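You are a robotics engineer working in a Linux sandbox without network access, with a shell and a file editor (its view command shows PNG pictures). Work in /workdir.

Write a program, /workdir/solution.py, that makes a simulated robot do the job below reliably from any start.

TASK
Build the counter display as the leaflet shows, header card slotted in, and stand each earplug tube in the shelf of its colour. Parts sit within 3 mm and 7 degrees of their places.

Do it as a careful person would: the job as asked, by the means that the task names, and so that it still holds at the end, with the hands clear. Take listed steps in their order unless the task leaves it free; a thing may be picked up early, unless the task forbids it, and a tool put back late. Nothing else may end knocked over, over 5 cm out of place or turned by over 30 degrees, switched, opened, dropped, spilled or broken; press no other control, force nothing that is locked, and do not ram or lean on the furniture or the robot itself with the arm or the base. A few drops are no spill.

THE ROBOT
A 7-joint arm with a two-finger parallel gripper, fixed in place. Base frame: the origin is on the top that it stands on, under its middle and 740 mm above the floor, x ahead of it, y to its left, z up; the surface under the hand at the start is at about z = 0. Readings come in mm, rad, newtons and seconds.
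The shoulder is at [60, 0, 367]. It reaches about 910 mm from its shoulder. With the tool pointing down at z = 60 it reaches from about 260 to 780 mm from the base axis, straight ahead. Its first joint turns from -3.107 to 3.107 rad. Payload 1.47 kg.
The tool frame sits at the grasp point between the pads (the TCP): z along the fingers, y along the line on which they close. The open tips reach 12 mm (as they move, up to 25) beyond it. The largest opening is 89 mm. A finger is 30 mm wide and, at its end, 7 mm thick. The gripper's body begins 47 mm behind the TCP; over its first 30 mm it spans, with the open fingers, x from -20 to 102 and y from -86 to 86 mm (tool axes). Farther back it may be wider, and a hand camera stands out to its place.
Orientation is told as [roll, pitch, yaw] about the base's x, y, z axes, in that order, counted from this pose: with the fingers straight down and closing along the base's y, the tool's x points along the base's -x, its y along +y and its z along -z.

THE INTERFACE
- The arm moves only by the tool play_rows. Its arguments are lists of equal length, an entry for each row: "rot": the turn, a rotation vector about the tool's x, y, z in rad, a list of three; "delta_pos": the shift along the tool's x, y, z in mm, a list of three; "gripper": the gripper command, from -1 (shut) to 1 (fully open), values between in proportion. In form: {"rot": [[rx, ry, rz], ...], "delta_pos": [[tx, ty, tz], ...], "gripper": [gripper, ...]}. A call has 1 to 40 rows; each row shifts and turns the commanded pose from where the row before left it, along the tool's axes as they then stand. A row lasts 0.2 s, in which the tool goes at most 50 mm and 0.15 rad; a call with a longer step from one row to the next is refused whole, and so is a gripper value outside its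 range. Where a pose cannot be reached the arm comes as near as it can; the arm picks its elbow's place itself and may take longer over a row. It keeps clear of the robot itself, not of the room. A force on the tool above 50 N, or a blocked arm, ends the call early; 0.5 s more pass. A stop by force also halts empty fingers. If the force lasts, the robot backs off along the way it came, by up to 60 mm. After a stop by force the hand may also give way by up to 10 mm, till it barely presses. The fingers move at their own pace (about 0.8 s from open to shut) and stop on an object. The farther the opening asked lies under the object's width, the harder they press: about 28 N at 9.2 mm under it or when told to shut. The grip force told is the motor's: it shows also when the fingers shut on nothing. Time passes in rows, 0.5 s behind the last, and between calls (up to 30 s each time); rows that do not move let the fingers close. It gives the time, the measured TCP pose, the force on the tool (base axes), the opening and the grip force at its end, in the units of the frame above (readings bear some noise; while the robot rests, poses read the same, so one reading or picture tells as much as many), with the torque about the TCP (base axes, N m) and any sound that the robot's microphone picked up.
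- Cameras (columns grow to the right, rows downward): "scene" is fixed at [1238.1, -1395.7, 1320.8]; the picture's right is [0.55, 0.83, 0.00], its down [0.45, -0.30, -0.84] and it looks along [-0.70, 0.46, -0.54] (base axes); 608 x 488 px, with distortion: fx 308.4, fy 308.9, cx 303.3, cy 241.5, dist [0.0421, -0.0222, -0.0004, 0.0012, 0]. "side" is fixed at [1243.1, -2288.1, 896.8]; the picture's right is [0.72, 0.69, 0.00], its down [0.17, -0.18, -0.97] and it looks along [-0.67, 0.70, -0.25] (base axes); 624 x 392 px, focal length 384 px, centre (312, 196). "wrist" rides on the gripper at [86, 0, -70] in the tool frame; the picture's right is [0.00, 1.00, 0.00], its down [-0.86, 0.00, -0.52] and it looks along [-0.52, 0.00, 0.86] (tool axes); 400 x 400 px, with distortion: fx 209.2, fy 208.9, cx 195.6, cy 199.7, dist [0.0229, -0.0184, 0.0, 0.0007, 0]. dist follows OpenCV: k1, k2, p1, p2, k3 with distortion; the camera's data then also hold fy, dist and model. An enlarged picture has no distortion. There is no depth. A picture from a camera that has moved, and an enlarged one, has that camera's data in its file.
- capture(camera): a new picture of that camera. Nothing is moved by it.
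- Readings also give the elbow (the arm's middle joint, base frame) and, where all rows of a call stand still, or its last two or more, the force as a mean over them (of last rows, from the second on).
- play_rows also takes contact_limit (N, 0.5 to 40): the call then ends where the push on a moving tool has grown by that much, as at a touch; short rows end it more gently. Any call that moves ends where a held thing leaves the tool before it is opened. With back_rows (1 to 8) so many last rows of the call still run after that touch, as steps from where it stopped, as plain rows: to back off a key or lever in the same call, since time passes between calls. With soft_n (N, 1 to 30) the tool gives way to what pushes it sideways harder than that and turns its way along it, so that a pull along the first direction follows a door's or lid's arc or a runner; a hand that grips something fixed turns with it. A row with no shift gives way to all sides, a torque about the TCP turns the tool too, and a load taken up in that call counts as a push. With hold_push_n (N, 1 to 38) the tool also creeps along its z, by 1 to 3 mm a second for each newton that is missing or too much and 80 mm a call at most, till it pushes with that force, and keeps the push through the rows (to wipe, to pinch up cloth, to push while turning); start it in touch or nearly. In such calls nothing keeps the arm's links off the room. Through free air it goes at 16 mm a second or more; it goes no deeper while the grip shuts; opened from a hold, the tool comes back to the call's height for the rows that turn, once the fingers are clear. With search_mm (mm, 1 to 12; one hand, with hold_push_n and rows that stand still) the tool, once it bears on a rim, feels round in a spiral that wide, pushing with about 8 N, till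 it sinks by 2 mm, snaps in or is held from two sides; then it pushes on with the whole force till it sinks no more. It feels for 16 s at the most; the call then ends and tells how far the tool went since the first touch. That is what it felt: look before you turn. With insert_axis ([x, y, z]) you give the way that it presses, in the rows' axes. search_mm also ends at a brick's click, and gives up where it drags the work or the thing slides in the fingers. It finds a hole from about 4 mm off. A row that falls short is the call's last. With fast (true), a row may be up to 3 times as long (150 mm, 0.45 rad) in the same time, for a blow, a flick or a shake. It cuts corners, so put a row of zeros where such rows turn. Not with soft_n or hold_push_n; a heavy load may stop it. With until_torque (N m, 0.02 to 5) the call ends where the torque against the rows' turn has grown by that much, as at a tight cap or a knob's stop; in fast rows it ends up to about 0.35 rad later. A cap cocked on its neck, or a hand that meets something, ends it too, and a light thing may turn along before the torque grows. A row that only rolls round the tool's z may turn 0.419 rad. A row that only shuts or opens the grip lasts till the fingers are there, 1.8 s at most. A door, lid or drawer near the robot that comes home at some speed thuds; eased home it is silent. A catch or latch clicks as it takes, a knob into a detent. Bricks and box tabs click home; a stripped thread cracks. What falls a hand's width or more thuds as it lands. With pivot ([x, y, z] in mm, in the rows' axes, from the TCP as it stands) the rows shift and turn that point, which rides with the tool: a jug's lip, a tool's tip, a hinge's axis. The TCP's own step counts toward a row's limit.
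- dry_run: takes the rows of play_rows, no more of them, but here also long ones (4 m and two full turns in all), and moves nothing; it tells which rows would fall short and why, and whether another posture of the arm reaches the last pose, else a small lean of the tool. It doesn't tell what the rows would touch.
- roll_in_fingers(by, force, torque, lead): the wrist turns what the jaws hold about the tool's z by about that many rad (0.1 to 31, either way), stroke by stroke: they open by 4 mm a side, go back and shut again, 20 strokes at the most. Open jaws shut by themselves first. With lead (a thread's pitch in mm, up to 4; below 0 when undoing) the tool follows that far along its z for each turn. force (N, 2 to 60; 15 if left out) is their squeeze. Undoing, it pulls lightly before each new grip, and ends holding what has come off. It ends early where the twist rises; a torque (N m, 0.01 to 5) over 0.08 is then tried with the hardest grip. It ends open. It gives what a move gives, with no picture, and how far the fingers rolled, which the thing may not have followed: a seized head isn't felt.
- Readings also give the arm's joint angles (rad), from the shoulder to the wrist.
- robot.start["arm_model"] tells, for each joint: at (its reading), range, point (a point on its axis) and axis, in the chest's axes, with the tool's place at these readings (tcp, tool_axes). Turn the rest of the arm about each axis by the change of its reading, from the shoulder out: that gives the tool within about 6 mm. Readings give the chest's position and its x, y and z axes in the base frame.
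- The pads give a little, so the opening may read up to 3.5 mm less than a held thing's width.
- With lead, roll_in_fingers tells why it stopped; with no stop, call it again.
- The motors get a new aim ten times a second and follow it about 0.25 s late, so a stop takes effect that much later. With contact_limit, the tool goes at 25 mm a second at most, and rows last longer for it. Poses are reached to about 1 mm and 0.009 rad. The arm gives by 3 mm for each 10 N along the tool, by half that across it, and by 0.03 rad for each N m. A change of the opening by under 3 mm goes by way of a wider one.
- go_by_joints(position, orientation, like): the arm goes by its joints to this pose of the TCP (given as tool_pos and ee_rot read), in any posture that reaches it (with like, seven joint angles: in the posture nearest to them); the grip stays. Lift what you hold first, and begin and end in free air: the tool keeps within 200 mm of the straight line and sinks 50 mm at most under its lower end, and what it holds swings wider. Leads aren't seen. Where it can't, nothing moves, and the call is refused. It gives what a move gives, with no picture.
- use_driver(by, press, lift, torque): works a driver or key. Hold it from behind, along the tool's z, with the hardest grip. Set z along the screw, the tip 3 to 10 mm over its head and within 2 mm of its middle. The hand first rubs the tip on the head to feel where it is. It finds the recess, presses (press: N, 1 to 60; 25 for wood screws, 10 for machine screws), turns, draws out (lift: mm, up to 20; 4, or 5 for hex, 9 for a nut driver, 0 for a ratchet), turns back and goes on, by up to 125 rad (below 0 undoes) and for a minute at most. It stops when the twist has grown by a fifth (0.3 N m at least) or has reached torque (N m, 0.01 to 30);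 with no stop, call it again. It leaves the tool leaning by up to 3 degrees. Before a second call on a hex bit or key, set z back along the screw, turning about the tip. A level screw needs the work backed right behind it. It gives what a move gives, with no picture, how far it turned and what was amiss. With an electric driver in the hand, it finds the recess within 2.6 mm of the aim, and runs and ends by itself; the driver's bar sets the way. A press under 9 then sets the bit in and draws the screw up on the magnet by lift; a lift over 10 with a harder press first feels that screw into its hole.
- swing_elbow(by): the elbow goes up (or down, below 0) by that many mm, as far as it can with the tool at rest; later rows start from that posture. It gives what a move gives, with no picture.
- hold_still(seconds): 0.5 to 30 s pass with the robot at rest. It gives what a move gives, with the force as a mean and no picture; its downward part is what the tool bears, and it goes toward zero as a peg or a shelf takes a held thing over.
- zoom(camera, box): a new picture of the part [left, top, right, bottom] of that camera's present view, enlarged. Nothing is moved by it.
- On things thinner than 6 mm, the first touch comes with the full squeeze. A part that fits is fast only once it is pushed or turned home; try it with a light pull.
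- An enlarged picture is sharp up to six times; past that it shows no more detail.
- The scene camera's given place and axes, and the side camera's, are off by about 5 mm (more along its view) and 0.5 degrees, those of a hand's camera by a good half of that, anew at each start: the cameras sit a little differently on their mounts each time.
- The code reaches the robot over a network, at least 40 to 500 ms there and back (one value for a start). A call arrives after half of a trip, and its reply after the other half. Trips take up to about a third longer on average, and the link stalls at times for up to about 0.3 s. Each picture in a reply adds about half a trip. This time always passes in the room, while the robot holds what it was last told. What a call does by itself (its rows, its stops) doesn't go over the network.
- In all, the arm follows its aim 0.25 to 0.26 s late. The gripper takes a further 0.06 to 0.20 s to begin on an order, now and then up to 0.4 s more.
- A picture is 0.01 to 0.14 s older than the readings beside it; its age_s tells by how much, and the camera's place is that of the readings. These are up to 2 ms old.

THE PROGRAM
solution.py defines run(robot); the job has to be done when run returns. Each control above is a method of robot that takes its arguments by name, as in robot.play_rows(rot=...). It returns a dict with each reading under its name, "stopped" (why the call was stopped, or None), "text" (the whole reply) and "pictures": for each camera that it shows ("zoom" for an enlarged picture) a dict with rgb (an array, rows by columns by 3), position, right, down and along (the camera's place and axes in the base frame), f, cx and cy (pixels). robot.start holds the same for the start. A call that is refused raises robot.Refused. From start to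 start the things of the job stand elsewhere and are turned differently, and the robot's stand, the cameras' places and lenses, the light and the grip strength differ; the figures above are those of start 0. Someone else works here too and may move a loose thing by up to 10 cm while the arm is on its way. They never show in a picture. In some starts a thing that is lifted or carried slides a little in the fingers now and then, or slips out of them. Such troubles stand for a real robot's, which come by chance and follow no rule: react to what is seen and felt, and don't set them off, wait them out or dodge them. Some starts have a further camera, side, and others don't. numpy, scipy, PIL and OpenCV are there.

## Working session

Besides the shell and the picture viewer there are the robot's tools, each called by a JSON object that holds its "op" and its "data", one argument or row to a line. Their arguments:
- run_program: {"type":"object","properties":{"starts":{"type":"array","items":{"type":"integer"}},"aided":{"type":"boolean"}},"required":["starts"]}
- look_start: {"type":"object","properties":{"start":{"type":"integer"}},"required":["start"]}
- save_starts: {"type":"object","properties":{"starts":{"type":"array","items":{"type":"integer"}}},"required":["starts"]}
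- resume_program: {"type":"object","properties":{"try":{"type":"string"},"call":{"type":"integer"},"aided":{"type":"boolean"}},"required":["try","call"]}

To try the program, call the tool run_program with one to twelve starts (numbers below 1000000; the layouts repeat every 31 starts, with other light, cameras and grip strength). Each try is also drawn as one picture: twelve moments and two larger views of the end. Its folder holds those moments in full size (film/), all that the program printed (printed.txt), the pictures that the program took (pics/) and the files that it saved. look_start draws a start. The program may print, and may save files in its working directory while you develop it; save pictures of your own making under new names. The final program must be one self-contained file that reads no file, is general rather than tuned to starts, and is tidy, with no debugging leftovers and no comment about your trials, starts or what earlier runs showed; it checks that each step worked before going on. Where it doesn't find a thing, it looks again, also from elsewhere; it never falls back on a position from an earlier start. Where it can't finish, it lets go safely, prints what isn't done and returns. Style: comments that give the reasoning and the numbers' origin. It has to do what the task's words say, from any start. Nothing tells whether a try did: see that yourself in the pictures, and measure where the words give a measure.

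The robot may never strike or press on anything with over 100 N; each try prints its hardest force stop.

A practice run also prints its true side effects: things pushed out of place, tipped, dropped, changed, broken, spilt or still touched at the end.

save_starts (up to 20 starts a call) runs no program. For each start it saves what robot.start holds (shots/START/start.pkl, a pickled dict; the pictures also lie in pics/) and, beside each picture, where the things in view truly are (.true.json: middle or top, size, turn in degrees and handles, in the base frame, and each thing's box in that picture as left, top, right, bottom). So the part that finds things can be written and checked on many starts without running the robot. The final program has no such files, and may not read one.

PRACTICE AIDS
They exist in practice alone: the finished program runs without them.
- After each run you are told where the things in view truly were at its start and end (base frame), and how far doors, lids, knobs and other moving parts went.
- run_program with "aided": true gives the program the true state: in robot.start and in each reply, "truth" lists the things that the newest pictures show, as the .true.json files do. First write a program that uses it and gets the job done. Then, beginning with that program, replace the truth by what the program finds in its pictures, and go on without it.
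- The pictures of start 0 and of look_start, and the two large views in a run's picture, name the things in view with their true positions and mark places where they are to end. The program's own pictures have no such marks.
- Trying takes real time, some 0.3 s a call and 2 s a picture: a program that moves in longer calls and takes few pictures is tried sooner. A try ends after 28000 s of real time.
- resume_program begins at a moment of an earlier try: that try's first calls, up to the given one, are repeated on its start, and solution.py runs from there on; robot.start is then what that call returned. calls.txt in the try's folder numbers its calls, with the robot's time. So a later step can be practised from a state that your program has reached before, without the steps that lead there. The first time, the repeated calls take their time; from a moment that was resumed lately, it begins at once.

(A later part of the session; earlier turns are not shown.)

```bash
cd /workdir && cat src/d_wedges.py src/e_parts.py
```

```text
# ---------------------------------------------------------------------------
# Matching a part's edges.  This needs no colour, so it also works in shade, for wood on wood,
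# and for a thing that is half hidden between the fingers.
# ---------------------------------------------------------------------------
DIRECTIONS = 8             # in which a picture's edges are sorted
WIDE = 1000.0              # a face whose edges never seem to run together
FLAT = (1, 1, 0, 0, 0, 1)  # the freedom of a thing that slides on the table


def edge_points(starts, ends, faces, others, facing, spacing):
    """Rows of: point, direction, the normals of the two faces that meet there (as long as the faces are wide),
    the least and the most of them that face the eye when the edge shows, and the length that the point stands for."""
    rows = []
    for start, end, face, other, limits in zip(starts, ends, faces, others, np.broadcast_to(facing, (len(starts), 2))):
        length = np.linalg.norm(end - start)
        count = int(np.ceil(length / spacing))
        rows += [[*start + (i + 0.5) / count * (end - start), *unit(end - start), *face, *other, *limits, length / count]
                 for i in range(count)]
    return np.array(rows, np.float32)


def walls(outline, z):
    """The sides of an anticlockwise outline: their starts, ends and outward normals."""
    starts = np.column_stack([outline, np.full(len(outline), z)])
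    ends = np.roll(starts, -1, 0)
    return starts, ends, unit(np.cross(ends - starts, EZ))


def rim(outline, z, slopes, facing=(1, 2), spacing=3.0, widths=(WIDE, WIDE)):
    """An edge along the outline, between faces whose normals rise by these angles (degrees)."""
    starts, ends, outward = walls(outline, z)
    faces = [width * (np.cos(a) * outward + np.sin(a) * EZ) for a, width in zip(np.radians(slopes), widths)]
    return edge_points(starts, ends, *faces, facing, spacing)


def uprights(outline, low, high, spacing=3.0):
    """The edges up a prism's wall.  Where the wall is round, only its silhouette shows."""
    starts, _, after = walls(outline, low)
    before = np.roll(after, 1, 0)
    bend = np.cross(before, after)[:, 2]
    return edge_points(starts, starts + (high - low) * EZ, WIDE * before, WIDE * after,
                       np.column_stack([1 + (bend < -0.6), 1 + (np.abs(bend) > 0.6)]), spacing)


def plate(outline, half, spacing, axes=np.eye(3)):
    """The edges of a plate, whose own x, y and z lie along the given axes."""
    outline = np.array(outline, float)
    rows = np.vstack([rim(outline, way * half, (0, way * 90), spacing=spacing, widths=(2 * half, WIDE)) for way in (1, -1)]
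                     + [uprights(outline, -half, half, spacing)])
    rows[:, :12] = (rows[:, :12].reshape(-1, 3) @ axes).reshape(-1, 12)
    return rows


class EdgeSearch:
    """Rates poses of a thing by how well its edges lie on edges of the same direction in the pictures."""

    def __init__(self, pictures, thing, hiding=NOTHING, edges=None):
        self.pictures, self.thing, self.edges = pictures, thing, thing.edges if edges is None else edges
        self.covers = [picture.depths(hiding) for picture in pictures]
        self.random = np.random.default_rng(0)

    def evidence(self, poses, reach):
        """For all poses at once: the length of edge (mm) that is found within `reach` mm, and the length sought."""
        every = max(1, int(reach))
        edges, found, sought = self.edges[::every], np.zeros(len(poses)), np.zeros(len(poses))
        points, directions, *faces = (edges[:, i:i + 3].T.copy() for i in (0, 3, 6, 9))
        for picture, cover in zip(self.pictures, self.covers):
            views = (inv(picture.camera) @ poses).astype(np.float32)
            pixels = picture.project(placed(poses[::1 + len(poses) // 50], self.thing.corners))[0].reshape(-1, 2)
            if (pixels.max(0) < 0).any() or (pixels.min(0) > cover.shape[::-1]).any():
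                continue
            distance = max(60, np.median(views[:, 2, 3]))
            strength = picture.edge_strength(reach * picture.f / distance)
            for batch in np.array_split(np.arange(len(poses)), 1 + len(poses) * len(edges) // 30000):
                R, t = views[batch, :3, :3].transpose(1, 0, 2).copy(), views[batch, :3, 3].T[..., None]
                eye = -(R * t).sum(0)
                one, other = ((eye @ face - (face * points).sum(0)) / distance for face in faces)  # the faces' seeming widths
                facing = (one > 0).astype(np.int8) + (other > 0)
                shown = np.flatnonzero((facing >= edges[:, 12]) & (facing <= edges[:, 13]))
                x, y, depth = (R @ points + t).reshape(3, -1).take(shown, 1)
                dx, dy, dz = (R @ directions).reshape(3, -1).take(shown, 1)
                x, y = x / np.maximum(depth, 1), y / np.maximum(depth, 1)
                dx, dy = dx - x * dz, dy - y * dz
                column, row = (np.rint(float(picture.centre[i]) + picture.f * v).astype(int) for i, v in enumerate((x, y)))
                seen = (column >= 0) & (column < cover.shape[1]) & (row >= 0) & (row < cover.shape[0]) & (depth > 15)
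                pixel, (which, edge) = (row * cover.shape[1] + column) * seen, np.divmod(shown, len(edges))
                seen &= cover.take(pixel) > depth - 4
                length = seen * edges[:, 14].take(edge) * np.minimum(np.sqrt(dx * dx + dy * dy), 1) * every
                # The far edge of a face that is seen at a glance merges with the near one, and must not count again.
                length *= np.minimum(np.maximum(one, other).take(shown) / (2 * reach + 3 * distance / picture.f), 1) ** 2
                direction = np.rint(np.arctan2(dy, dx) * (DIRECTIONS / np.pi)).astype(int) % DIRECTIONS
                found[batch] += np.bincount(which, length * strength.take(direction * cover.size + pixel), len(batch))
                sought[batch] += np.bincount(which, length, len(batch))
        return Fit(poses, found, sought)

    def best(self, poses, reach, free=np.ones(6), axes=np.eye(3), penalty=lambda poses: 0):
        """Begins from the poses and, with a reach that shrinks to 0.3 mm, varies the best of them at random.

        free: how freely they shift along and turn about the given axes."""
        poses, free = np.reshape(poses, (-1, 4, 4)), np.asarray(free)
        for step in np.geomspace(reach, 0.3, 4 + int(3 * np.log(reach / 0.3))):
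            fits = self.evidence(poses, step)
            order = np.argsort(penalty(poses) - fits.score)[:4000]
            best = Fit(*(field[order[0]] for field in fits))
            # Of poses that are alike only the best goes on, so that no one guess crowds out the others.
            cells = np.rint(placed(poses[order], self.thing.marks).reshape(len(order), -1) / (5 * step))
            unlike = np.sort(np.unique(cells, axis=0, return_index=True)[1])[:int(min(200, 8 + 50 * step))]
            poses = np.repeat(poses[order[unlike]], max(24, 300 // len(unlike)), 0)
            noise = self.random.normal(0, 0.4 * step, (2, len(poses), 3))
            noise[:, ::len(poses) // len(unlike)] = 0
            spin = np.einsum("nij,nj->ni", poses[:, :3, :3], noise[1] / self.thing.sway)
            poses = moved(poses, (noise[0] * free[:3]) @ axes.T, (spin @ axes * free[3:]) @ axes.T,
                          placed(poses, self.thing.marks).mean(1))
        return best


# ---------------------------------------------------------------------------
# The parts.  Sizes are measured from close-up pictures of them.  The board's frame has
# its origin on the table under the plinth's middle, x to the right and y to the leaflet.
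# ---------------------------------------------------------------------------
COLOURS = ("red", "green", "blue")
BOARD_TOP, PLINTH_TOP, SLOT_FLOOR = 11.0, 27.0, 16.0
SLOT_X = 75.0                                     # of the plinth's, the shelves' and the card's slots
STEPS = ((-46.0, 24.0), (-8.0, 49.0), (30.0, 74.0))  # a side's tabs (y) and the steps under them (z)
FORK_Y, FORK_FLOOR, NOTCH_TOP = 57.0, 100.0, 22.0
HOLES_X, HOLE_DEPTH, HOLE_RADIUS = (-40.0, 0.0, 40.0), 12.0, 9.8
SHELF_HALF = np.array([90.0, 17.0, 7.5])
TUBE_RADIUS, TUBE_HALF, TUBE_SEAM = 9.0, 23.5, 10.5
SIDE_HOLDERS_X, CARD_HOLDER = (-170.0, -250.0), (-210.0, 112.0)


def block(*span):
    return Boxes.of(span).corners()[0]


def prism(outline, low, high):
    return np.array([(x, y, z) for x, y in outline for z in (low, high)])


def circle(radius, count=24):
    angles = np.arange(count) * 2 * np.pi / count
    return radius * np.column_stack([np.cos(angles), np.sin(angles)])


SHELF_OUTLINE = np.array([circle(3, 12)[(3 * k + i) % 12] + corner * (SHELF_HALF[:2] - 3)
                          for k, corner in enumerate(((1, 1), (-1, 1), (-1, -1), (1, -1))) for i in range(4)])
BOARD = (-340, 340, -140, 140, 0, BOARD_TOP)
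RACKS = ((110.5, 321, -126.4, -94, BOARD_TOP, 21.6), (-299.7, -131.2, -126.4, -94, BOARD_TOP, 21.6))
HOLDERS = tuple((x - 12, x + 12, -73, 73, BOARD_TOP, 21) for x in SIDE_HOLDERS_X) + (
    (-260, -158, 102, 123, BOARD_TOP, 23),)
PLINTH = (-95, 95, -80, 80, BOARD_TOP, PLINTH_TOP)
FITTINGS = Boxes.of(*RACKS, *HOLDERS, PLINTH, (-105, 105, -90, 90, BOARD_TOP, 19))
BOARD_SHAPES = [("warm", block(*BOARD[:4], BOARD_TOP - 0.1, BOARD_TOP))] + [("cold", block(*r)) for r in RACKS]
PLINTH_SHAPES = [("brown", block(*PLINTH))] + [
    ("dark", block(x - 3.7, x + 3.7, -66.3, 66.3, PLINTH_TOP - 0.6, PLINTH_TOP - 0.5)) for x in (-SLOT_X, SLOT_X)]
ROBOT_BOXES = Boxes.of((-150, 139, -134, 217, 0, 104), (8, 112, -52, 52, 104, 430))  # its plate and column
TABLE = Boxes.of((-1500, 1500, -1500, 1500, -100, 0))
WALL = Boxes.of((-900, 900, 390, 490, 0, 1200))

# The leaflet's frame: origin where its sheet, leaning back by 30 degrees, would meet the table.
SHEET = pose(axes=turn(EX * np.pi / 3))
LEAFLET_BOXES = Boxes.of((-211, 211, 4, 306, -8, 0)).at(SHEET) + Boxes.of((-211, 211, 5, 197, 0, 6))
DRAWINGS = [apply(SHEET, prism(outline, -0.1, 0)) for outline in (
    ((60, 17), (141, 17), (141, 86), (60, 86)),                            # the display from above
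    ((-137, 37), (-93, 17), (-64, 39), (-68, 77), (-114, 93), (-121, 68)),  # the finished display
    ((-197, 220), (-140, 197), (-105, 224), (-162, 249)))]                 # the plinth
STEP_DRAWINGS = apply(SHEET, block(-205, 205, 100, 280, -0.1, 0))
DRAWN_ROWS = (31.5, 48.0, 64.5)  # of the three shelves in the view from above, front to back


class Thing:
    """A loose part: its pose is None while it isn't known; `last` is where it last stood in a holder or left the hand.

    boxes, corners, edges: its solid, its convex hull and its edges.
    marks: a few points that tell its poses apart; inside: points that show its colour.
    sway: the lever (mm) with which a turn about each of its axes shows.
    depth: how far it goes down from where it may first touch the display."""
    swing = 0.06     # by about how much it turns when it slides in the fingers
    steepest = 0.85  # the most that the tool may lean when it sets the thing in
    sure = 0.24      # the share of its edges that shows when it is there; a wrong place gives half of that

    def __init__(self, colour=None):
        self.colour, self.pose, self.last, self.placed = colour, None, None, False

    def lose(self):
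        self.pose, self.placed = None, False

    def alike(self, T):
        """The poses that can't be told from T."""
        return T[None]

    def lookalikes(self, T):
        """The poses that only a close look tells from T."""
        return [T]

    def __str__(self):
        return f"{self.colour or ''} {type(self).__name__.lower()}".strip()


class Side(Thing):
    """Origin in the middle of its foot, x across its thickness, y towards the post."""
    boxes = Boxes.of(*[(-2.5, 2.5, y - 19, 65, 0, z) for y, z in STEPS],
                     *[(-2.5, 2.5, y - 8, y + 8, z, z + 14) for y, z in STEPS], (-2.5, 2.5, 49, 65, 74, 130))
    corners = prism(((-65, 0), (65, 0), (65, 130), (49, 130), (-65, 33)), -2.5, 2.5)[:, [2, 0, 1]]
    edges = plate([(-65, 0), (65, 0), (65, 130), (59, 130), (59, 100), (55, 100), (55, 130), (49, 130)] + [
        (y + dy, z + dz) for y, z in STEPS[::-1]
        for dy, dz in ((19, 0), (8, 0), (8, 12), (6, 14), (-6, 14), (-8, 12), (-8, 0), (-19, 0))],
        2.5, 2.5, np.array([EY, EZ, EX]))
    marks, sway = np.array([(0, -65, 0), (0, 65, 0), (0, 57, 130.0)]), np.array([80, 65, 65])
    depth, seated_within, steepest = PLINTH_TOP - SLOT_FLOOR, 4.0, 1.25


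class Card(Thing):
    """Origin in the middle of its foot, the print facing -y."""
    boxes = Boxes.of((-95, 95, -1.5, 1.5, 12, 80), (-50, 50, -1.5, 1.5, 0, 12))
    corners = prism(((-95, 12), (-50, 0), (50, 0), (95, 12), (95, 80), (-95, 80)), -1.5, 1.5)[:, [0, 2, 1]]
    edges = plate([(x * way, z) for way in (1, -1) for x, z in (
        (50, 0), (50, 12), (72, 12), (72, 22), (78, 22), (78, 12), (95, 12), (95, 80))[::way]],
        1.5, 4.0, np.array([EX, EZ, -EY]))
    marks, sway = np.array([(-95, 0, 60), (95, 0, 60), (0, 0, 0.0)]), np.array([40, 95, 95])
    # Seen edgeways, it doesn't show whether it has slid in the fingers; but once it is
    # well inside the forks it may be let go, and a picture from the front tells the rest.
    depth, seated_within = 40.0, 27.0

    def __str__(self):
        return "header card"


class Shelf(Thing):
    """Origin in its middle, x along it, the holes facing +z."""
    boxes = Boxes([np.eye(4)], [SHELF_HALF])
    corners = prism(SHELF_OUTLINE, -SHELF_HALF[2], SHELF_HALF[2])
    edges = np.vstack([plate(SHELF_OUTLINE, SHELF_HALF[2], 3.0)]
                      + [rim(circle(HOLE_RADIUS) + (x, 0), SHELF_HALF[2] - 1, (90, 90)) for x in HOLES_X])
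    marks, sway = np.array([(-90, 0, -10), (90, 0, -10), (0, 0, 20.0)]), np.array([17, 90, 90])
    inside = grid(np.linspace(-86, 86, 9), (-13, 0, 13), [SHELF_HALF[2] - 1]).reshape(-1, 3)
    depth, seated_within, sure = 14.0, 2.5, 0.3
    rests = (0.0, 0.0, 0.0, np.pi / 2)  # turns about its y in which a search by colour begins

    def alike(self, T):
        return np.array([T, T @ pose(axes=turn(EZ * np.pi))])

    def lookalikes(self, T):
        """A coloured strip may be any of its long faces, level or rolled."""
        return [T @ pose(axes=turn(EX * i * np.pi / 8)) for i in range(16)]


class Tube(Thing):
    """Origin in the middle of its body, z towards the cap with its ring."""
    boxes = Boxes.of((-8.3, 8.3, -8.3, 8.3, -TUBE_HALF, TUBE_HALF), (-4, 4, -4, 4, TUBE_HALF, TUBE_HALF + 7))
    corners = prism(circle(TUBE_RADIUS), -TUBE_HALF, TUBE_HALF)
    edges = np.vstack([uprights(circle(TUBE_RADIUS), -22.5, 22.2),
                       rim(circle(8.0), -23.5, (-90, -45)), rim(circle(TUBE_RADIUS), -22.5, (-45, 0), (1, 1)),
                       rim(circle(7.5), 23.7, (90, 45)), rim(circle(TUBE_RADIUS), 22.2, (45, 0), (1, 1)),
                       *[rim(circle(TUBE_RADIUS), TUBE_SEAM + z, (0, 0)) for z in (-0.6, 0.6)]])
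    marks, sway = np.outer((-TUBE_HALF, TUBE_HALF), EZ), np.array([20, 20, np.inf])
    inside = np.vstack([prism(circle(6.5, 4), -20, 20), prism(circle(6.5, 4), -7, 7), prism([(0, 0)], -14, 14)])
    depth, seated_within, sure, swing = HOLE_DEPTH, 5.0, 0.4, 0.25
    rests = (0.0, 0.0, 0.9, np.pi / 2)

    def alike(self, T):
        """Turned about its axis; if it leans or lies, beginning where its y is level."""
        first = np.arctan2(T[2, 1], T[2, 0]) if abs(T[2, 2]) < 0.98 else 0.0
        return np.array([T @ pose(axes=turn(EZ * (first + i * np.pi / 12))) for i in range(24)])

    def lookalikes(self, T):
        """Its cap may be at either end, but it can't stand on the ring."""
        return [guess for guess in (T, T @ pose(axes=turn(EX * np.pi))) if guess[2, 2] > -0.8]
```

```bash
cd /workdir && for s in 121 96; do echo == $s; cut -c1-150 runs/014_start$s/log.txt | sed 's/  */ /g' | head -48; done
```

```text
== 121
 38 REFUSED go_by_joints it found no way there; nothing moved
 137 close green tube #17 0.51/503 [ 236.7 -164. 9. ] tilt90v yaw-123 [err [-0.3 0.8 0. ] tilt 90/90]
 162 close red tube #20 0.54/551 [ 10.7 165.9 19.6] tilt54 yaw129 [err [-0.1 0.5 -0.4] tilt 54/54]
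 162 LOCATE 11 red shelf [225.4 30.6 18.5] tilt0 yaw-0; green shelf [319.5 110.4 18.5] tilt0 yaw3; blue shelf [225.7 -39.8 18.5] tilt0 yaw-180; 
 162 PICK side [-170. 0. 11.] tilt0 yaw-0 tool [-170. 17. 91.6] tilt0v yaw-90 cost 0.1 open 18 call 82
 190 picked 4.8
 190 PUT side final [74.8 0.1 16.1] tilt0 yaw0 tool [74.8 18.5 96.3] tilt0v yaw-90 
 195 inhand #21 0.41/175 used [0. 0. 0.] 0.0 op 4.8 [err [ 0.4 -0.1 -0.3] tilt 0/0]
 201 push z -10.0 F [-4.5, -0.1, 12.5]
 205 home 9.1 [ 1.3 0.2 -0.9]
 219 sits side True #23 0.37/728 0.9 [err [-0.3 -0.2 0.1] tilt 0/0] plinth [0.7 0.8 0.1] ti
 219 PICK side [-250. 0. 11.] tilt0 yaw-0 tool [-250. 17. 91.6] tilt0v yaw-90 cost 0.7 open 18 call 112
 239 picked 4.7
 239 PUT side final [-74.3 0.7 16. ] tilt0 yaw0 tool [-74.3 17.6 96.9] tilt0v yaw-90 
 247 inhand #24 0.48/175 used [-4.3 -0.5 28. ] 2.0 op 4.7 [err [ 0.5 1. -2. ] tilt 2/4]
 247 PUT side final [-74.3 0.7 16. ] tilt0 yaw0 tool [-74.8 17.1 124.4] tilt2v yaw-90 
 252 inhand #25 0.38/185 used [0. 0. 0.] 0.0 op 4.7 [err [ 0.4 0.6 -2.1] tilt 0/3]
 259 push z -1.9 F [-5.9, -4.5, 13.8]
 263 home 4.0 [ 0.5 0.9 -1.8]
 276 sits side True #27 0.41/729 1.0 [err [-0.9 -0.5 0.1] tilt 0/0] plinth [0.2 0.4 0.1] ti
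 276 PICK red shelf [225.4 30.6 18.5] tilt0 yaw-0 tool [225.4 30.6 38.4] tilt0v yaw-0 cost 0.0 open 47 call 145
 290 again #28 0.48/546 [0.5 0.4 0. ] [err [ 0.2 -0.2 -0.5] tilt 0/0]
 298 !!!! Trying again: the fingers did not get hold of the red shelf.
 374 close green tube #39 0.47/498 [ 236.8 -163.1 9. ] tilt90v yaw-123 [err [-0.3 0.6 0. ] tilt 90/90]
 406 close red tube #42 0.50/555 [ 11. 166.8 19.6] tilt53 yaw80 [err [ 0. 0.3 -0.3] tilt 53/54]
 406 LOCATE 8 red shelf [240.2 55.3 18.5] tilt0 yaw178; green shelf [319.3 111.1 18.5] tilt0 yaw-177; blue shelf [225.2 -39. 18.5] tilt0 yaw-18
 406 PICK red shelf [240.2 55.3 18.5] tilt0 yaw178 tool [211. 56.1 41.7] tilt17v yaw-2 cost 1.2 open 47 call 211
 426 again #43 0.48/596 [ 0.5 -0.2 0. ] [err [-0.1 0. -0.5] tilt 0/0]
 435 picked 33.9
 435 PUT red shelf final [ 0.2 -45.6 47.6] tilt0 yaw-0 tool [-29. -45.6 71.9] tilt17v yaw-0 
 444 inhand #44 0.48/475 used [0. 0. 0.] 0.0 op 33.9 [err [ 0.8 -0.2 -0.2] tilt 0/0]
 454 home -1.2 [ 0.2 -0.4 -1.2]
 471 sits red shelf True #46 0.45/793 0.6 [err [-0.2 -1.3 0.6] tilt 0/0] plinth [0.3 0. 0.1] ti
 471 PICK green shelf [319.3 111.1 18.5] tilt0 yaw-177 tool [319.3 111.1 38.4] tilt0v yaw-177 cost 0.0 open 47 call 243
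 499 again #47 0.55/546 [-0.7 0.1 0. ] [err [-0.6 -0.6 -0.5] tilt 0/0]
 510 picked 33.8
 510 PUT green shelf final [ 0.2 -8. 72.6] tilt0 yaw-0 tool [ 1.1 -8. 92.5] tilt0v yaw-0 
 520 inhand #48 0.48/404 used [0. 0. 0.] 0.0 op 33.8 [err [-0.2 -0.2 0.1] tilt 0/0]
 528 home -0.9 [ 0. 0.5 -0.9]
 541 sits green shelf True #50 0.54/777 0.5 [err [ 0.8 -1.3 0.6] tilt 0/0] plinth [0.2 0.1 0.1] ti
 541 PICK blue shelf [225.2 -39. 18.5] tilt0 yaw-180 tool [225.2 -39. 38.4] tilt0v yaw0 cost 0.0 open 47 call 272
 559 again #51 0.48/545 [0.3 0.4 0. ] [err [-0.1 0.7 -0.5] tilt 0/0]
 568 picked 34.0
 568 PUT blue shelf final [ 0.3 30.1 97.6] tilt0 yaw-0 tool [ 0.3 30.1 118.4] tilt0v yaw-0 
 576 inhand #52 0.49/409 used [0. 0. 0.] 0.0 op 34.0 [err [-0.3 -0.1 0.6] tilt 0/0]
 586 home -0.9 [ 0.4 0.2 -0.9]
 599 sits blue shelf True #54 0.49/762 0.6 [err [ 0.7 -1. 0.6] tilt 0/0] plinth [ 0.3 -0.3 0.1]
 599 PICK header card [-210. 112. 11.] tilt0 yaw-0 tool [-210. 112. 91.5] tilt0v yaw-0 cost 0.0 open 16 call 299
== 96
 106 close red shelf #17 0.41/2090 [383.7 -63.6 13.6] tilt9 yaw70 [err [-0.2 0. 0.6] tilt 9/7]
 158 close blue tube #20 0.60/464 [-194.2 -110.5 34.5] tilt0 yaw-133 [err [-0.2 -0.3 -0. ] tilt 0/0]
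 180 close green tube #23 0.54/512 [313.7 166.8 9. ] tilt90 yaw-139 [err [ 0.7 -0. 0. ] tilt 90/90]
 202 close red tube #26 0.50/496 [ -35.4 -164.3 9. ] tilt90v yaw-139 [err [-0. 0.3 0. ] tilt 90/90]
 202 LOCATE 11 red shelf [383.7 -63.6 13.6] tilt9 yaw70; green shelf [228.5 63.5 18.5] tilt0 yaw-23; blue shelf [225.7 -39.5 18.5] tilt0 yaw0; b
 202 PICK side [-170. 0. 11.] tilt0 yaw-0 tool [-170. 17. 91.6] tilt0v yaw-90 cost 0.0 open 18 call 107
 233 picked 4.6
 233 PUT side final [74.9 0.1 16.1] tilt0 yaw-0 tool [74.9 17.3 96.9] tilt0v yaw-90 
 243 inhand #27 0.37/190 used [0. 0. 0.] 0.0 op 4.6 [err [-0.4 -0.1 -0.1] tilt 0/0]
 250 push z -7.5 F [-4.2, -1.8, 11.2]
 253 home 7.2 [ 1.2 -0.1 -0.3]
 268 sits side True #29 0.35/728 0.5 [err [ 0.1 -0.9 0.1] tilt 0/0] plinth [-0.1 -1. 0.1]
 268 PICK side [-250. 0. 11.] tilt0 yaw-0 tool [-250. 17. 91.6] tilt0v yaw-90 cost 0.0 open 18 call 138
 293 picked 4.7
 293 PUT side final [-75.1 -1. 16.1] tilt0 yaw0 tool [-75.1 16. 97. ] tilt0v yaw-90 
 298 inhand #30 0.37/195 used [0. 0. 0.] 0.0 op 4.7 [err [-0.2 -0.2 -0.9] tilt 0/0]
 304 home -0.2 [ 0.6 0.2 -0.2]
 319 sits side True #32 0.37/727 0.6 [err [ 0.3 -1. 0.1] tilt 0/0] plinth [ 0.2 -2. 0.1]
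 319 PICK red shelf [383.7 -63.6 13.6] tilt9 yaw70 tool [374.9 -69.8 37.4] tilt27v yaw66 cost 9.3 open 49 askew call 163
 344 again #33 0.39/779 [0.3 0.6 0. ] [err [0.1 0.6 0.6] tilt 9/7]
 353 picked 34.7
 353 PUT red shelf spot [ 100. -185. 7.5] tilt0 yaw-0 tool [ 90.1 -185. 34.2] tilt26v yaw0 
 365 inhand #34 0.29/569 used [ 2.8 -2.1 1. ] 18.8 op 34.7 [err [1.4 1.1 2.7] tilt 19/9]
 365 PUT red shelf spot [ 100. -185. 15.8] tilt34 yaw-0 tool [ 84.2 -193.7 39. ] tilt35v yaw-12 
 377 inhand #35 0.47/475 used [-2.6 0.6 1.8] 8.5 op 34.7 [err [-0.1 -0.1 0.6] tilt 28/26]
 377 PUT red shelf spot [ 100. -185. 7.5] tilt0 yaw-0 tool [ 88.1 -180.3 36. ] tilt29v yaw3 
 394 inhand #36 0.46/477 used [0. 0. 0.] 0.0 op 34.7 [err [0.2 0.7 0.8] tilt 0/3]
 495 close red shelf #47 0.38/2153 [ 101.3 -184.8 7.5] tilt0 yaw-180 [err [ 0.3 0.1 -0.5] tilt 0/0]
 544 close green tube #50 0.52/513 [313.7 166.7 9. ] tilt90 yaw-139 [err [ 0.7 -0.1 0. ] tilt 90/90]
 568 close red tube #53 0.50/496 [ -35.5 -164. 9. ] tilt90v yaw-139 [err [-0. 0.6 0. ] tilt 90/90]
 568 LOCATE 8 red shelf [ 101.3 -184.8 7.5] tilt0 yaw-180; green shelf [228.3 62.5 18.5] tilt0 yaw-23; blue shelf [225.2 -40.3 18.5] tilt0 yaw
 568 PICK red shelf [ 101.3 -184.8 7.5] tilt0 yaw-180 tool [ 101.3 -184.8 27.4] tilt0v yaw0 cost 0.0 open 47 call 266
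 607 again #54 0.49/542 [ 0.4 -0.1 0. ] [err [ 0.7 -0. -0.5] tilt 0/0]
 616 picked 34.0
 616 PUT red shelf final [ 0.2 -48. 47.6] tilt0 yaw0 tool [ 0.4 -48. 68. ] tilt0v yaw0 
 622 inhand #55 0.46/391 used [0. 0. 0.] 0.0 op 34.0 [err [ 0.4 0.1 -0.3] tilt 0/0]
 630 home -1.3 [ 0.4 0.1 -1.3]
 643 sits red shelf True #57 0.43/793 0.9 [err [-0.1 -0.8 0.6] tilt 0/0] plinth [ 0. -0.5 0.1]
 643 PICK green shelf [228.3 62.5 18.5] tilt0 yaw-23 tool [228.3 62.5 38.4] tilt0v yaw-23 cost 0.0 open 47 call 292
 667 again #58 0.47/540 [0.7 1.4 0. ] [err [ 0.7 -0.5 -0.5] tilt 0/0]
 676 picked 33.8
 676 PUT green shelf final [ 0. -8.5 72.6] tilt0 yaw-0 tool [ 0.3 -8.5 93. ] tilt0v yaw-0 
 685 inhand #59 0.45/392 used [0. 0. 0.] 0.0 op 33.8 [err [ 0.8 -0.2 -0.3] tilt 0/0]
 692 home -1.0 [-0.3 -0.1 -1. ]
 706 sits green shelf True #61 0.53/778 0.9 [err [-0.5 -1.3 0.6] tilt 0/0] plinth [ 0.3 -0.7 0.1]
 706 PICK blue shelf [225.2 -40.3 18.5] tilt0 yaw-180 tool [225.2 -40.3 38.4] tilt0v yaw0 cost 0.0 open 47 call 320
 728 again #62 0.47/541 [0.6 1.3 0. ] [err [ 0.4 -0.4 -0.5] tilt 0/0]
 737 picked 34.0
```

```bash
cd /workdir && for s in 121 96 105; do echo == $s; cut -c1-150 runs/014_start$s/log.txt | sed 's/  */ /g' | grep -A17 -m1 'PICK header'; done; grep -h "stopped by\|force\|N " runs/014_start121/log.txt | sed 's/  */ /g'| cut -c1-170 | head
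```

```text
== 121
 599 PICK header card [-210. 112. 11.] tilt0 yaw-0 tool [-210. 112. 91.5] tilt0v yaw-0 cost 0.0 open 16 call 299
 621 picked 3.0
 621 PUT header card final [ 0.4 56.7 94.1] tilt0 yaw-0 tool [ 1.2 56.7 174.9] tilt0v yaw-0 
 622 !!!! Trying again: it slipped out of the fingers.
 663 plausible header card True #62 0.35/1740 467 [-209.8 113.3 8. ] tilt1 yaw0
 709 plausible header card True #65 0.31/1413 323 [-210. 112.2 11. ] tilt0 yaw-0
 709 close header card #65 0.31/1413 [-210. 112.2 11. ] tilt0 yaw-0 [err [-0.3 -0.5 -0. ] tilt 0/1]
 732 close green tube #68 0.49/497 [ 236.9 -163.1 9. ] tilt90v yaw-123 [err [-0.2 0.6 0. ] tilt 90/90]
 764 close red tube #71 0.51/548 [ 11. 167.1 19.2] tilt54 yaw94 [err [-0. 0.6 -0.8] tilt 54/54]
 764 LOCATE 8 blue tube [ -37.9 -176.8 23.5] tilt0 yaw-177; blue tube [ 339.5 -125.7 34.5] tilt0 yaw46; blue tube [-122.9 75.7 34.5] tilt0 y
 764 PICK header card [-210. 112.2 11. ] tilt0 yaw-0 tool [-210. 112.2 91.5] tilt0v yaw180 cost -0.0 open 16 call 378
 789 picked 2.7
 789 PUT header card final [ 0.4 56.7 94.1] tilt0 yaw-0 tool [ 0.6 56.7 175.1] tilt0v yaw180 
 794 inhand #71 0.51/548 used [0. 0. 0.] 0.0 op 2.7 [err [210.5 -56.4 152.4] tilt 0/1]
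 801 home -0.1 [ 0. 1.4 -0.1]
 817 sits header card True #73 0.45/455 1.5 [err [-0.9 -0. 0.1] tilt 0/0] plinth [ 0.7 -0.6 0.1]
 817 PICK blue tube [ -37.3 -178. 23.5] tilt0 yaw-177 tool [ -37.3 -178. 48. ] tilt0v yaw18 cost 0.1 open 31 call 405
 832 again #74 0.69/188 [0.7 0.7 0. ] [err [-0.2 0.6 0. ] tilt 0/0]
== 96
 769 PICK header card [-210. 112. 11.] tilt0 yaw0 tool [-210. 112. 91.5] tilt0v yaw-0 cost 0.0 open 16 call 348
 799 picked 2.8
 799 PUT header card final [ 0.3 56.5 94.1] tilt0 yaw0 tool [ 1.2 56.5 175.2] tilt0v yaw0 
 805 inhand #65 0.49/762 used [0. 0. 0.] 0.0 op 2.8 [err [209.8 -57. 154. ] tilt 0/0]
 812 home -0.3 [ 0.4 0.1 -0.3]
 825 sits header card True #67 0.48/379 0.8 [err [-0.6 0.4 0.1] tilt 0/0] plinth [ 0.7 -0.3 0.1]
 825 PICK blue tube [-193.9 -111.3 34.5] tilt0 yaw-123 tool [-192.2 -113.3 59. ] tilt11v yaw-48 cost 0.1 open 31 call 371
 837 again #68 0.72/156 [0.4 2.5 0. ] [err [ 0.1 -0.1 -0. ] tilt 0/0]
 848 picked 18.1
 848 PUT blue tube final [-39.6 28.9 116.6] tilt0 yaw-90 tool [-39.6 26.3 140.9] tilt11v yaw-90 
 854 inhand #69 0.57/147 used [0. 0. 0.] 0.0 op 18.1 [err [0.2 0.3 0.1] tilt 0/0]
 862 home 0.1 [ 0.4 -0.4 0.1]
 875 sits blue tube True #71 0.63/150 0.3 [err [0.3 0.5 0.1] tilt 0/0] plinth [ 0.9 -0.6 0.1]
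 875 PICK blue tube [ 307.7 -137.4 34.5] tilt0 yaw132 tool [ 306.3 -139.5 59. ] tilt11v yaw57 cost 0.1 open 31 call 398
 892 again #72 0.71/165 [1. 1.8 0. ] [err [ 0.3 -0.1 -0. ] tilt 0/0]
 892 picked NO
 892 PICK blue tube [ 308.7 -135.6 34.5] tilt0 yaw62 tool [ 307.5 -137.9 59. ] tilt11v yaw-118 cost 0.1 open 31 call 403
 916 again #73 0.71/188 [-0.6 -0.9 0. ] [err [-0.3 -1. -0. ] tilt 0/0]
== 105
 340 PICK header card [-210. 112. 11.] tilt0 yaw-0 tool [-210. 112. 91.5] tilt0v yaw-0 cost 0.0 open 16 call 197
 360 picked 3.1
 360 PUT header card final [ 0.2 56.1 94.1] tilt0 yaw0 tool [ -0.3 56.1 175.1] tilt0v yaw0 
 364 inhand #32 0.51/762 used [0. 0. 0.] 0.0 op 3.1 [err [210.5 -56.1 152.8] tilt 0/0]
 370 home -0.2 [ 0.4 0.2 -0.2]
 381 sits header card True #34 0.50/383 1.6 [err [-1. 0.1 0.2] tilt 0/0] plinth [ 0.1 -0.7 0.1]
 381 PICK blue tube [ 242.3 -155.1 23.5] tilt0 yaw44 tool [ 242.3 -155.1 48. ] tilt0v yaw89 cost 0.0 open 31 call 221
 396 again #35 0.72/193 [-0.6 -0.1 0. ] [err [-0.4 -0.5 -0. ] tilt 0/0]
 404 picked 18.1
 404 PUT blue tube final [-39.5 28.1 116.6] tilt0 yaw90 tool [-39.5 29.9 141. ] tilt0v yaw90 
 412 inhand #36 0.34/154 used [0. 0. 0.] 0.0 op 18.1 [err [-0.4 -0.7 0. ] tilt 0/0]
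 418 home -0.6 [ 0.4 0.6 -0.6]
 433 sits blue tube True #38 0.66/150 1.1 [err [-0.7 -0.9 0.2] tilt 0/0] plinth [ 0. -0.7 0.1]
 433 PICK blue tube [ 357.2 -136.4 23.5] tilt0 yaw151 tool [ 357.2 -136.4 48. ] tilt0v yaw76 cost 0.0 open 31 call 252
 448 again #39 0.76/193 [-1.3 -0.6 0. ] [err [-0.2 -0.3 -0. ] tilt 0/0]
 456 picked 18.0
 456 PUT blue tube final [ 40.3 27.8 116.6] tilt0 yaw90 tool [ 40.3 28. 141.8] tilt0v yaw90 
 465 inhand #40 0.40/146 used [ 1.1 -0.4 -0.3] 2.4 op 18.0 [err [-0.8 1.2 0.4] tilt 2/0]
 1766 go_by_joints {} the force on the tool passed its limit at 50 N (the readings are from after the stop); the commanded pose is n op 86.1 F [0.8, -0.7, 7.2]
 1769 go_by_joints {} the force on the tool passed its limit at 68 N (the readings are from after the stop); the commanded pose is n op 85.8 F [0.4, -2.7, 0.7]
 1771 go_by_joints {} the force on the tool passed its limit at 54 N (the readings are from after the stop); the commanded pose is n op 86.1 F [-2.8, 0.3, 4.5]
 1772 go_by_joints {} the force on the tool passed its limit at 50 N (the readings are from after the stop); the commanded pose is n op 85.5 F [-2.7, 1.7, 6.4]
 1774 go_by_joints {} the force on the tool passed its limit at 60 N (the readings are from after the stop); the commanded pose is n op 88.1 F [0.5, 0.4, 6.9]
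 1777 go_by_joints {} the force on the tool passed its limit at 55 N (the readings are from after the stop); the commanded pose is n op 89.1 F [-3.0, 0.3, 9.4]
 1779 go_by_joints {} the force on the tool passed its limit at 79 N (the readings are from after the stop); the commanded pose is n op 88.2 F [0.3, -3.0, 1.3]
```

View /workdir/runs/014_start121/film.png

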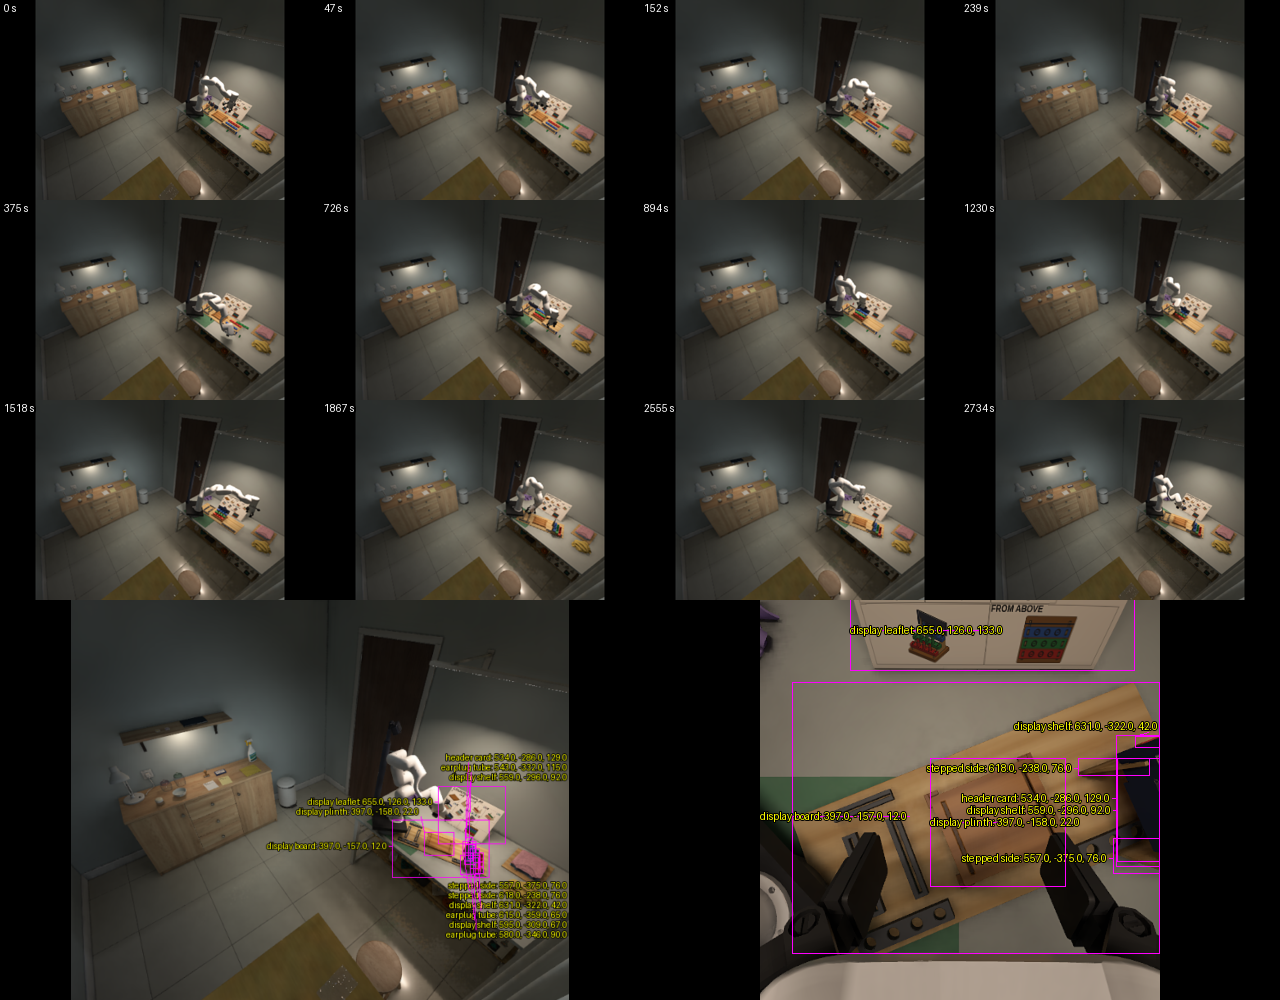

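```bash
cd /workdir && f() { cut -c1-170 runs/014_start$1/log.txt | sed 's/  */ /g; s/tilt0 //g' | awk -v a=$2 -v b=$3 '$1>=a && $1<=b'; }; echo == 121; f 121 1700 1870; echo == 96; grep -n '!!!!\|go_by\|play_rows' runs/014_start96/log.txt | sed 's/  */ /g' | cut -c1-130 | head -6; echo == 105; f 105 835 920
```

```text
== 121
 1706 plausible header card True #155 0.22/3076 422 [-262.6 1. 20.5] tilt90 yaw-89
 1706 plausible blue tube False #155 0.12/815 36 [ 40.4 58.5 149.3] tilt88v yaw8
 1706 plausible blue tube False #155 0.11/744 22 [46.4 33.2 57. ] tilt35 yaw43
 1706 plausible blue tube False #155 0.18/360 36 [-27.4 35. 86.3] tilt70v yaw-168
 1706 plausible blue tube False #155 0.12/881 32 [-15.5 59. 155.5] tilt89v yaw144
 1706 plausible red tube False #155 0.12/852 31 [ 11.2 -32.1 50.4] tilt60v yaw1
 1706 plausible red tube False #155 0.11/650 20 [-47.9 -28.7 33.1] tilt23v yaw39
 1706 plausible red tube False #155 0.15/1086 79 [ 49.8 -38. 46.1] tilt49 yaw-75
 1750 plausible header card True #158 0.21/1730 217 [-261.6 6.5 19.6] tilt90v yaw-90
 1750 close header card #158 0.21/1730 [-261.6 6.5 19.6] tilt90v yaw-90 [err [-222.2 -50. -114.7] tilt 90/0]
 1766 go_by_joints {} the force on the tool passed its limit at 50 N (the readings are from after the stop); the commanded pose is n op 86.1 F [0.8, -0.7, 7.2]
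 1769 go_by_joints {} the force on the tool passed its limit at 68 N (the readings are from after the stop); the commanded pose is n op 85.8 F [0.4, -2.7, 0.7]
 1771 go_by_joints {} the force on the tool passed its limit at 54 N (the readings are from after the stop); the commanded pose is n op 86.1 F [-2.8, 0.3, 4.5]
 1772 go_by_joints {} the force on the tool passed its limit at 50 N (the readings are from after the stop); the commanded pose is n op 85.5 F [-2.7, 1.7, 6.4]
 1774 go_by_joints {} the force on the tool passed its limit at 60 N (the readings are from after the stop); the commanded pose is n op 88.1 F [0.5, 0.4, 6.9]
 1777 go_by_joints {} the force on the tool passed its limit at 55 N (the readings are from after the stop); the commanded pose is n op 89.1 F [-3.0, 0.3, 9.4]
 1779 go_by_joints {} the force on the tool passed its limit at 79 N (the readings are from after the stop); the commanded pose is n op 88.2 F [0.3, -3.0, 1.3]
 1780 plausible red tube False #160 0.16/270 21 [ 48.4 -33.6 34. ] tilt23 yaw-176
 1780 close red tube #160 0.16/270 None 
 1780 LOCATE 8 blue tube None; blue tube None; blue tube None; green tube None; green tube None; red tube None; red tube None; red tube None
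 1780 !!!! Trying again: there is no way to grasp the header card.
 1798 REFUSED go_by_joints it found no way there; nothing moved
 1798 REFUSED go_by_joints it found no way there; nothing moved
 1798 REFUSED go_by_joints it found no way there; nothing moved
 1817 plausible header card True #168 0.24/2733 425 [ -74.3 -165.7 14.2] tilt88v yaw-67
 1817 plausible blue tube False #168 0.13/747 35 [280.5 -80. 146.3] tilt73 yaw131
 1817 plausible blue tube False #168 0.11/877 23 [ 314.2 -153.8 88.1] tilt7 yaw131
 1817 plausible blue tube False #168 0.10/753 17 [263.6 -27.9 101.1] tilt37v yaw169
 1817 plausible blue tube False #168 0.11/855 25 [ 279.7 -125.4 91.7] tilt90 yaw29
 1817 plausible blue tube False #168 0.09/1034 9 [282.9 -83.5 63.3] tilt29v yaw177
 1817 plausible blue tube False #168 0.17/749 68 [ 303. -120.1 95.5] tilt20 yaw155
 1817 plausible blue tube False #168 0.10/859 18 [272.6 -53.8 92.1] tilt2 yaw51
 1817 plausible blue tube False #168 0.10/867 21 [ 304. -155.6 101.4] tilt4 yaw-53
 1817 plausible blue tube False #168 0.11/859 23 [254.3 -20.3 103.4] tilt39 yaw-70
 1817 plausible green tube False #168 0.14/712 45 [313.2 -65.3 78.7] tilt85 yaw106
 1817 plausible green tube False #168 0.26/826 147 [ 334.6 -114.9 88.4] tilt4 yaw-111
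 1817 plausible green tube False #168 0.15/763 54 [327.8 -84.5 88.2] tilt33 yaw160
 1817 plausible green tube False #168 0.15/945 66 [306.2 -20.5 53. ] tilt2 yaw-155
 1817 plausible green tube False #168 0.10/991 23 [306.4 4.9 45.7] tilt19 yaw26
 1817 plausible red tube False #168 0.16/670 53 [337.2 -17.1 57.7] tilt80 yaw123
 1817 plausible red tube False #168 0.13/768 38 [365.7 -70.6 49.2] tilt58 yaw124
 1817 plausible red tube False #168 0.16/790 60 [ 379.2 -122.9 47.7] tilt21v yaw154
 1817 plausible red tube False #168 0.13/955 47 [323.3 14.8 39.1] tilt28 yaw-131
 1817 plausible red tube False #168 0.27/827 159 [355.8 -60.1 62. ] tilt2 yaw-112
 1817 plausible red tube False #168 0.15/741 51 [334.1 -33.8 69.2] tilt77v yaw101
 1817 plausible red tube False #168 0.20/811 97 [ 374.5 -100.9 59.9] tilt13 yaw152
 1817 plausible red tube False #168 0.15/762 56 [ 384.1 -131.8 54.4] tilt47v yaw150
 1856 plausible header card True #171 0.26/1767 323 [ -76.1 -164.9 20.6] tilt90v yaw-68
 1856 close header card #171 0.26/1767 [ -76.1 -164.9 20.6] tilt90v yaw-68 [err [-373.9 -76.4 -108.6] tilt 90/0]
 1856 LOCATE 8 blue tube None; blue tube None; blue tube None; green tube None; green tube None; red tube None; red tube None; red tube None
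 1856 PICK header card [ -76.1 -164.9 20.6] tilt90v yaw-68 tool [-117.8 -168.8 40.3] tilt53v yaw-68 cost 15.0 open 89 call 937
== 96
104: 1168 REFUSED go_by_joints it found no way there; nothing moved
105: 1168 !!!! Trying again: a move by the joints was refused: it found no way there; nothing moved.
107: 1172 REFUSED go_by_joints it found no way there; nothing moved
108: 1172 !!!! Trying again: a move by the joints was refused: it found no way there; nothing moved.
161: 1686 !!!! Trying again: the header card does not sit in its place.
176: 1812 !!!! Trying again: the blue tube is no longer where it was seen.
== 105
 842 sits red tube True #69 0.63/157 2.1 [err [-2.1 -1.2 -0.7] tilt 10/0] plinth [-1. -1.2 0.1]
 842 PICK red tube [350.2 -18.9 23.5] yaw146 tool [350.2 -18.9 48. ] tilt0v yaw146 cost 0.5 open 31 call 488
 858 again #70 0.71/179 [ 0.1 -0.2 0. ] [err [ 0.3 -0.4 -0. ] tilt 0/0]
 867 picked 18.1
 867 PUT red tube final [ -1.4 -47.3 65.8] tilt10 yaw-90 tool [ -1.4 -46.9 90.7] tilt10v yaw-90 
 878 inhand #71 0.48/152 used [0. 0. 0.] 0.0 op 18.1 [err [-0.2 0.5 0. ] tilt 0/1]
 885 home 1.0 [1.6 0.2 1. ]
 895 sits red tube True #73 0.51/155 1.8 [err [-1.3 0.1 -1.8] tilt 15/0] plinth [-1. -1.2 0.1]
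 901 sits header card False #75 0.24/386 7.0 [err [-2. -2.3 -5.5] tilt 17/0] plinth [-1. -1.2 0.1]
 903 sits blue tube True #76 0.24/141 1.2 [err [ 1.7 -1.3 -5. ] tilt 18/0] plinth [-1. -1.2 0.1]
 904 sits blue tube False #77 0.23/141 5.4 [err [-5.5 -1.2 -5. ] tilt 18/0] plinth [-1. -1.2 0.1]
 906 sits blue tube True #78 0.25/140 3.1 [err [-1.9 -0.8 -5. ] tilt 18/0] plinth [-1. -1.2 0.1]
 908 sits green tube False #79 0.32/149 7.0 [err [ 2.5 -2. -4. ] tilt 18/0] plinth [-1. -1.2 0.1]
 909 sits green tube False #80 0.02/153 1.6 [err [-6.6 -1.2 -4. ] tilt 18/0] plinth [-1. -1.2 0.1]
 911 sits green tube True #81 0.29/152 4.2 [err [-2. -1.1 -4. ] tilt 18/0] plinth [-1. -1.2 0.1]
 912 sits red tube False #82 0.37/151 6.1 [err [-4.9 1.5 -2.9] tilt 18/0] plinth [-1. -1.2 0.1]
 914 sits red tube True #83 0.38/151 2.6 [err [ 1.2 0.9 -2.9] tilt 18/0] plinth [-1. -1.2 0.1]
 915 sits red tube True #84 0.34/152 1.2 [err [-1.3 0.7 -2.9] tilt 18/0] plinth [-1. -1.2 0.1]
 915 !!!! Trying again: the header card does not sit in its place.
```

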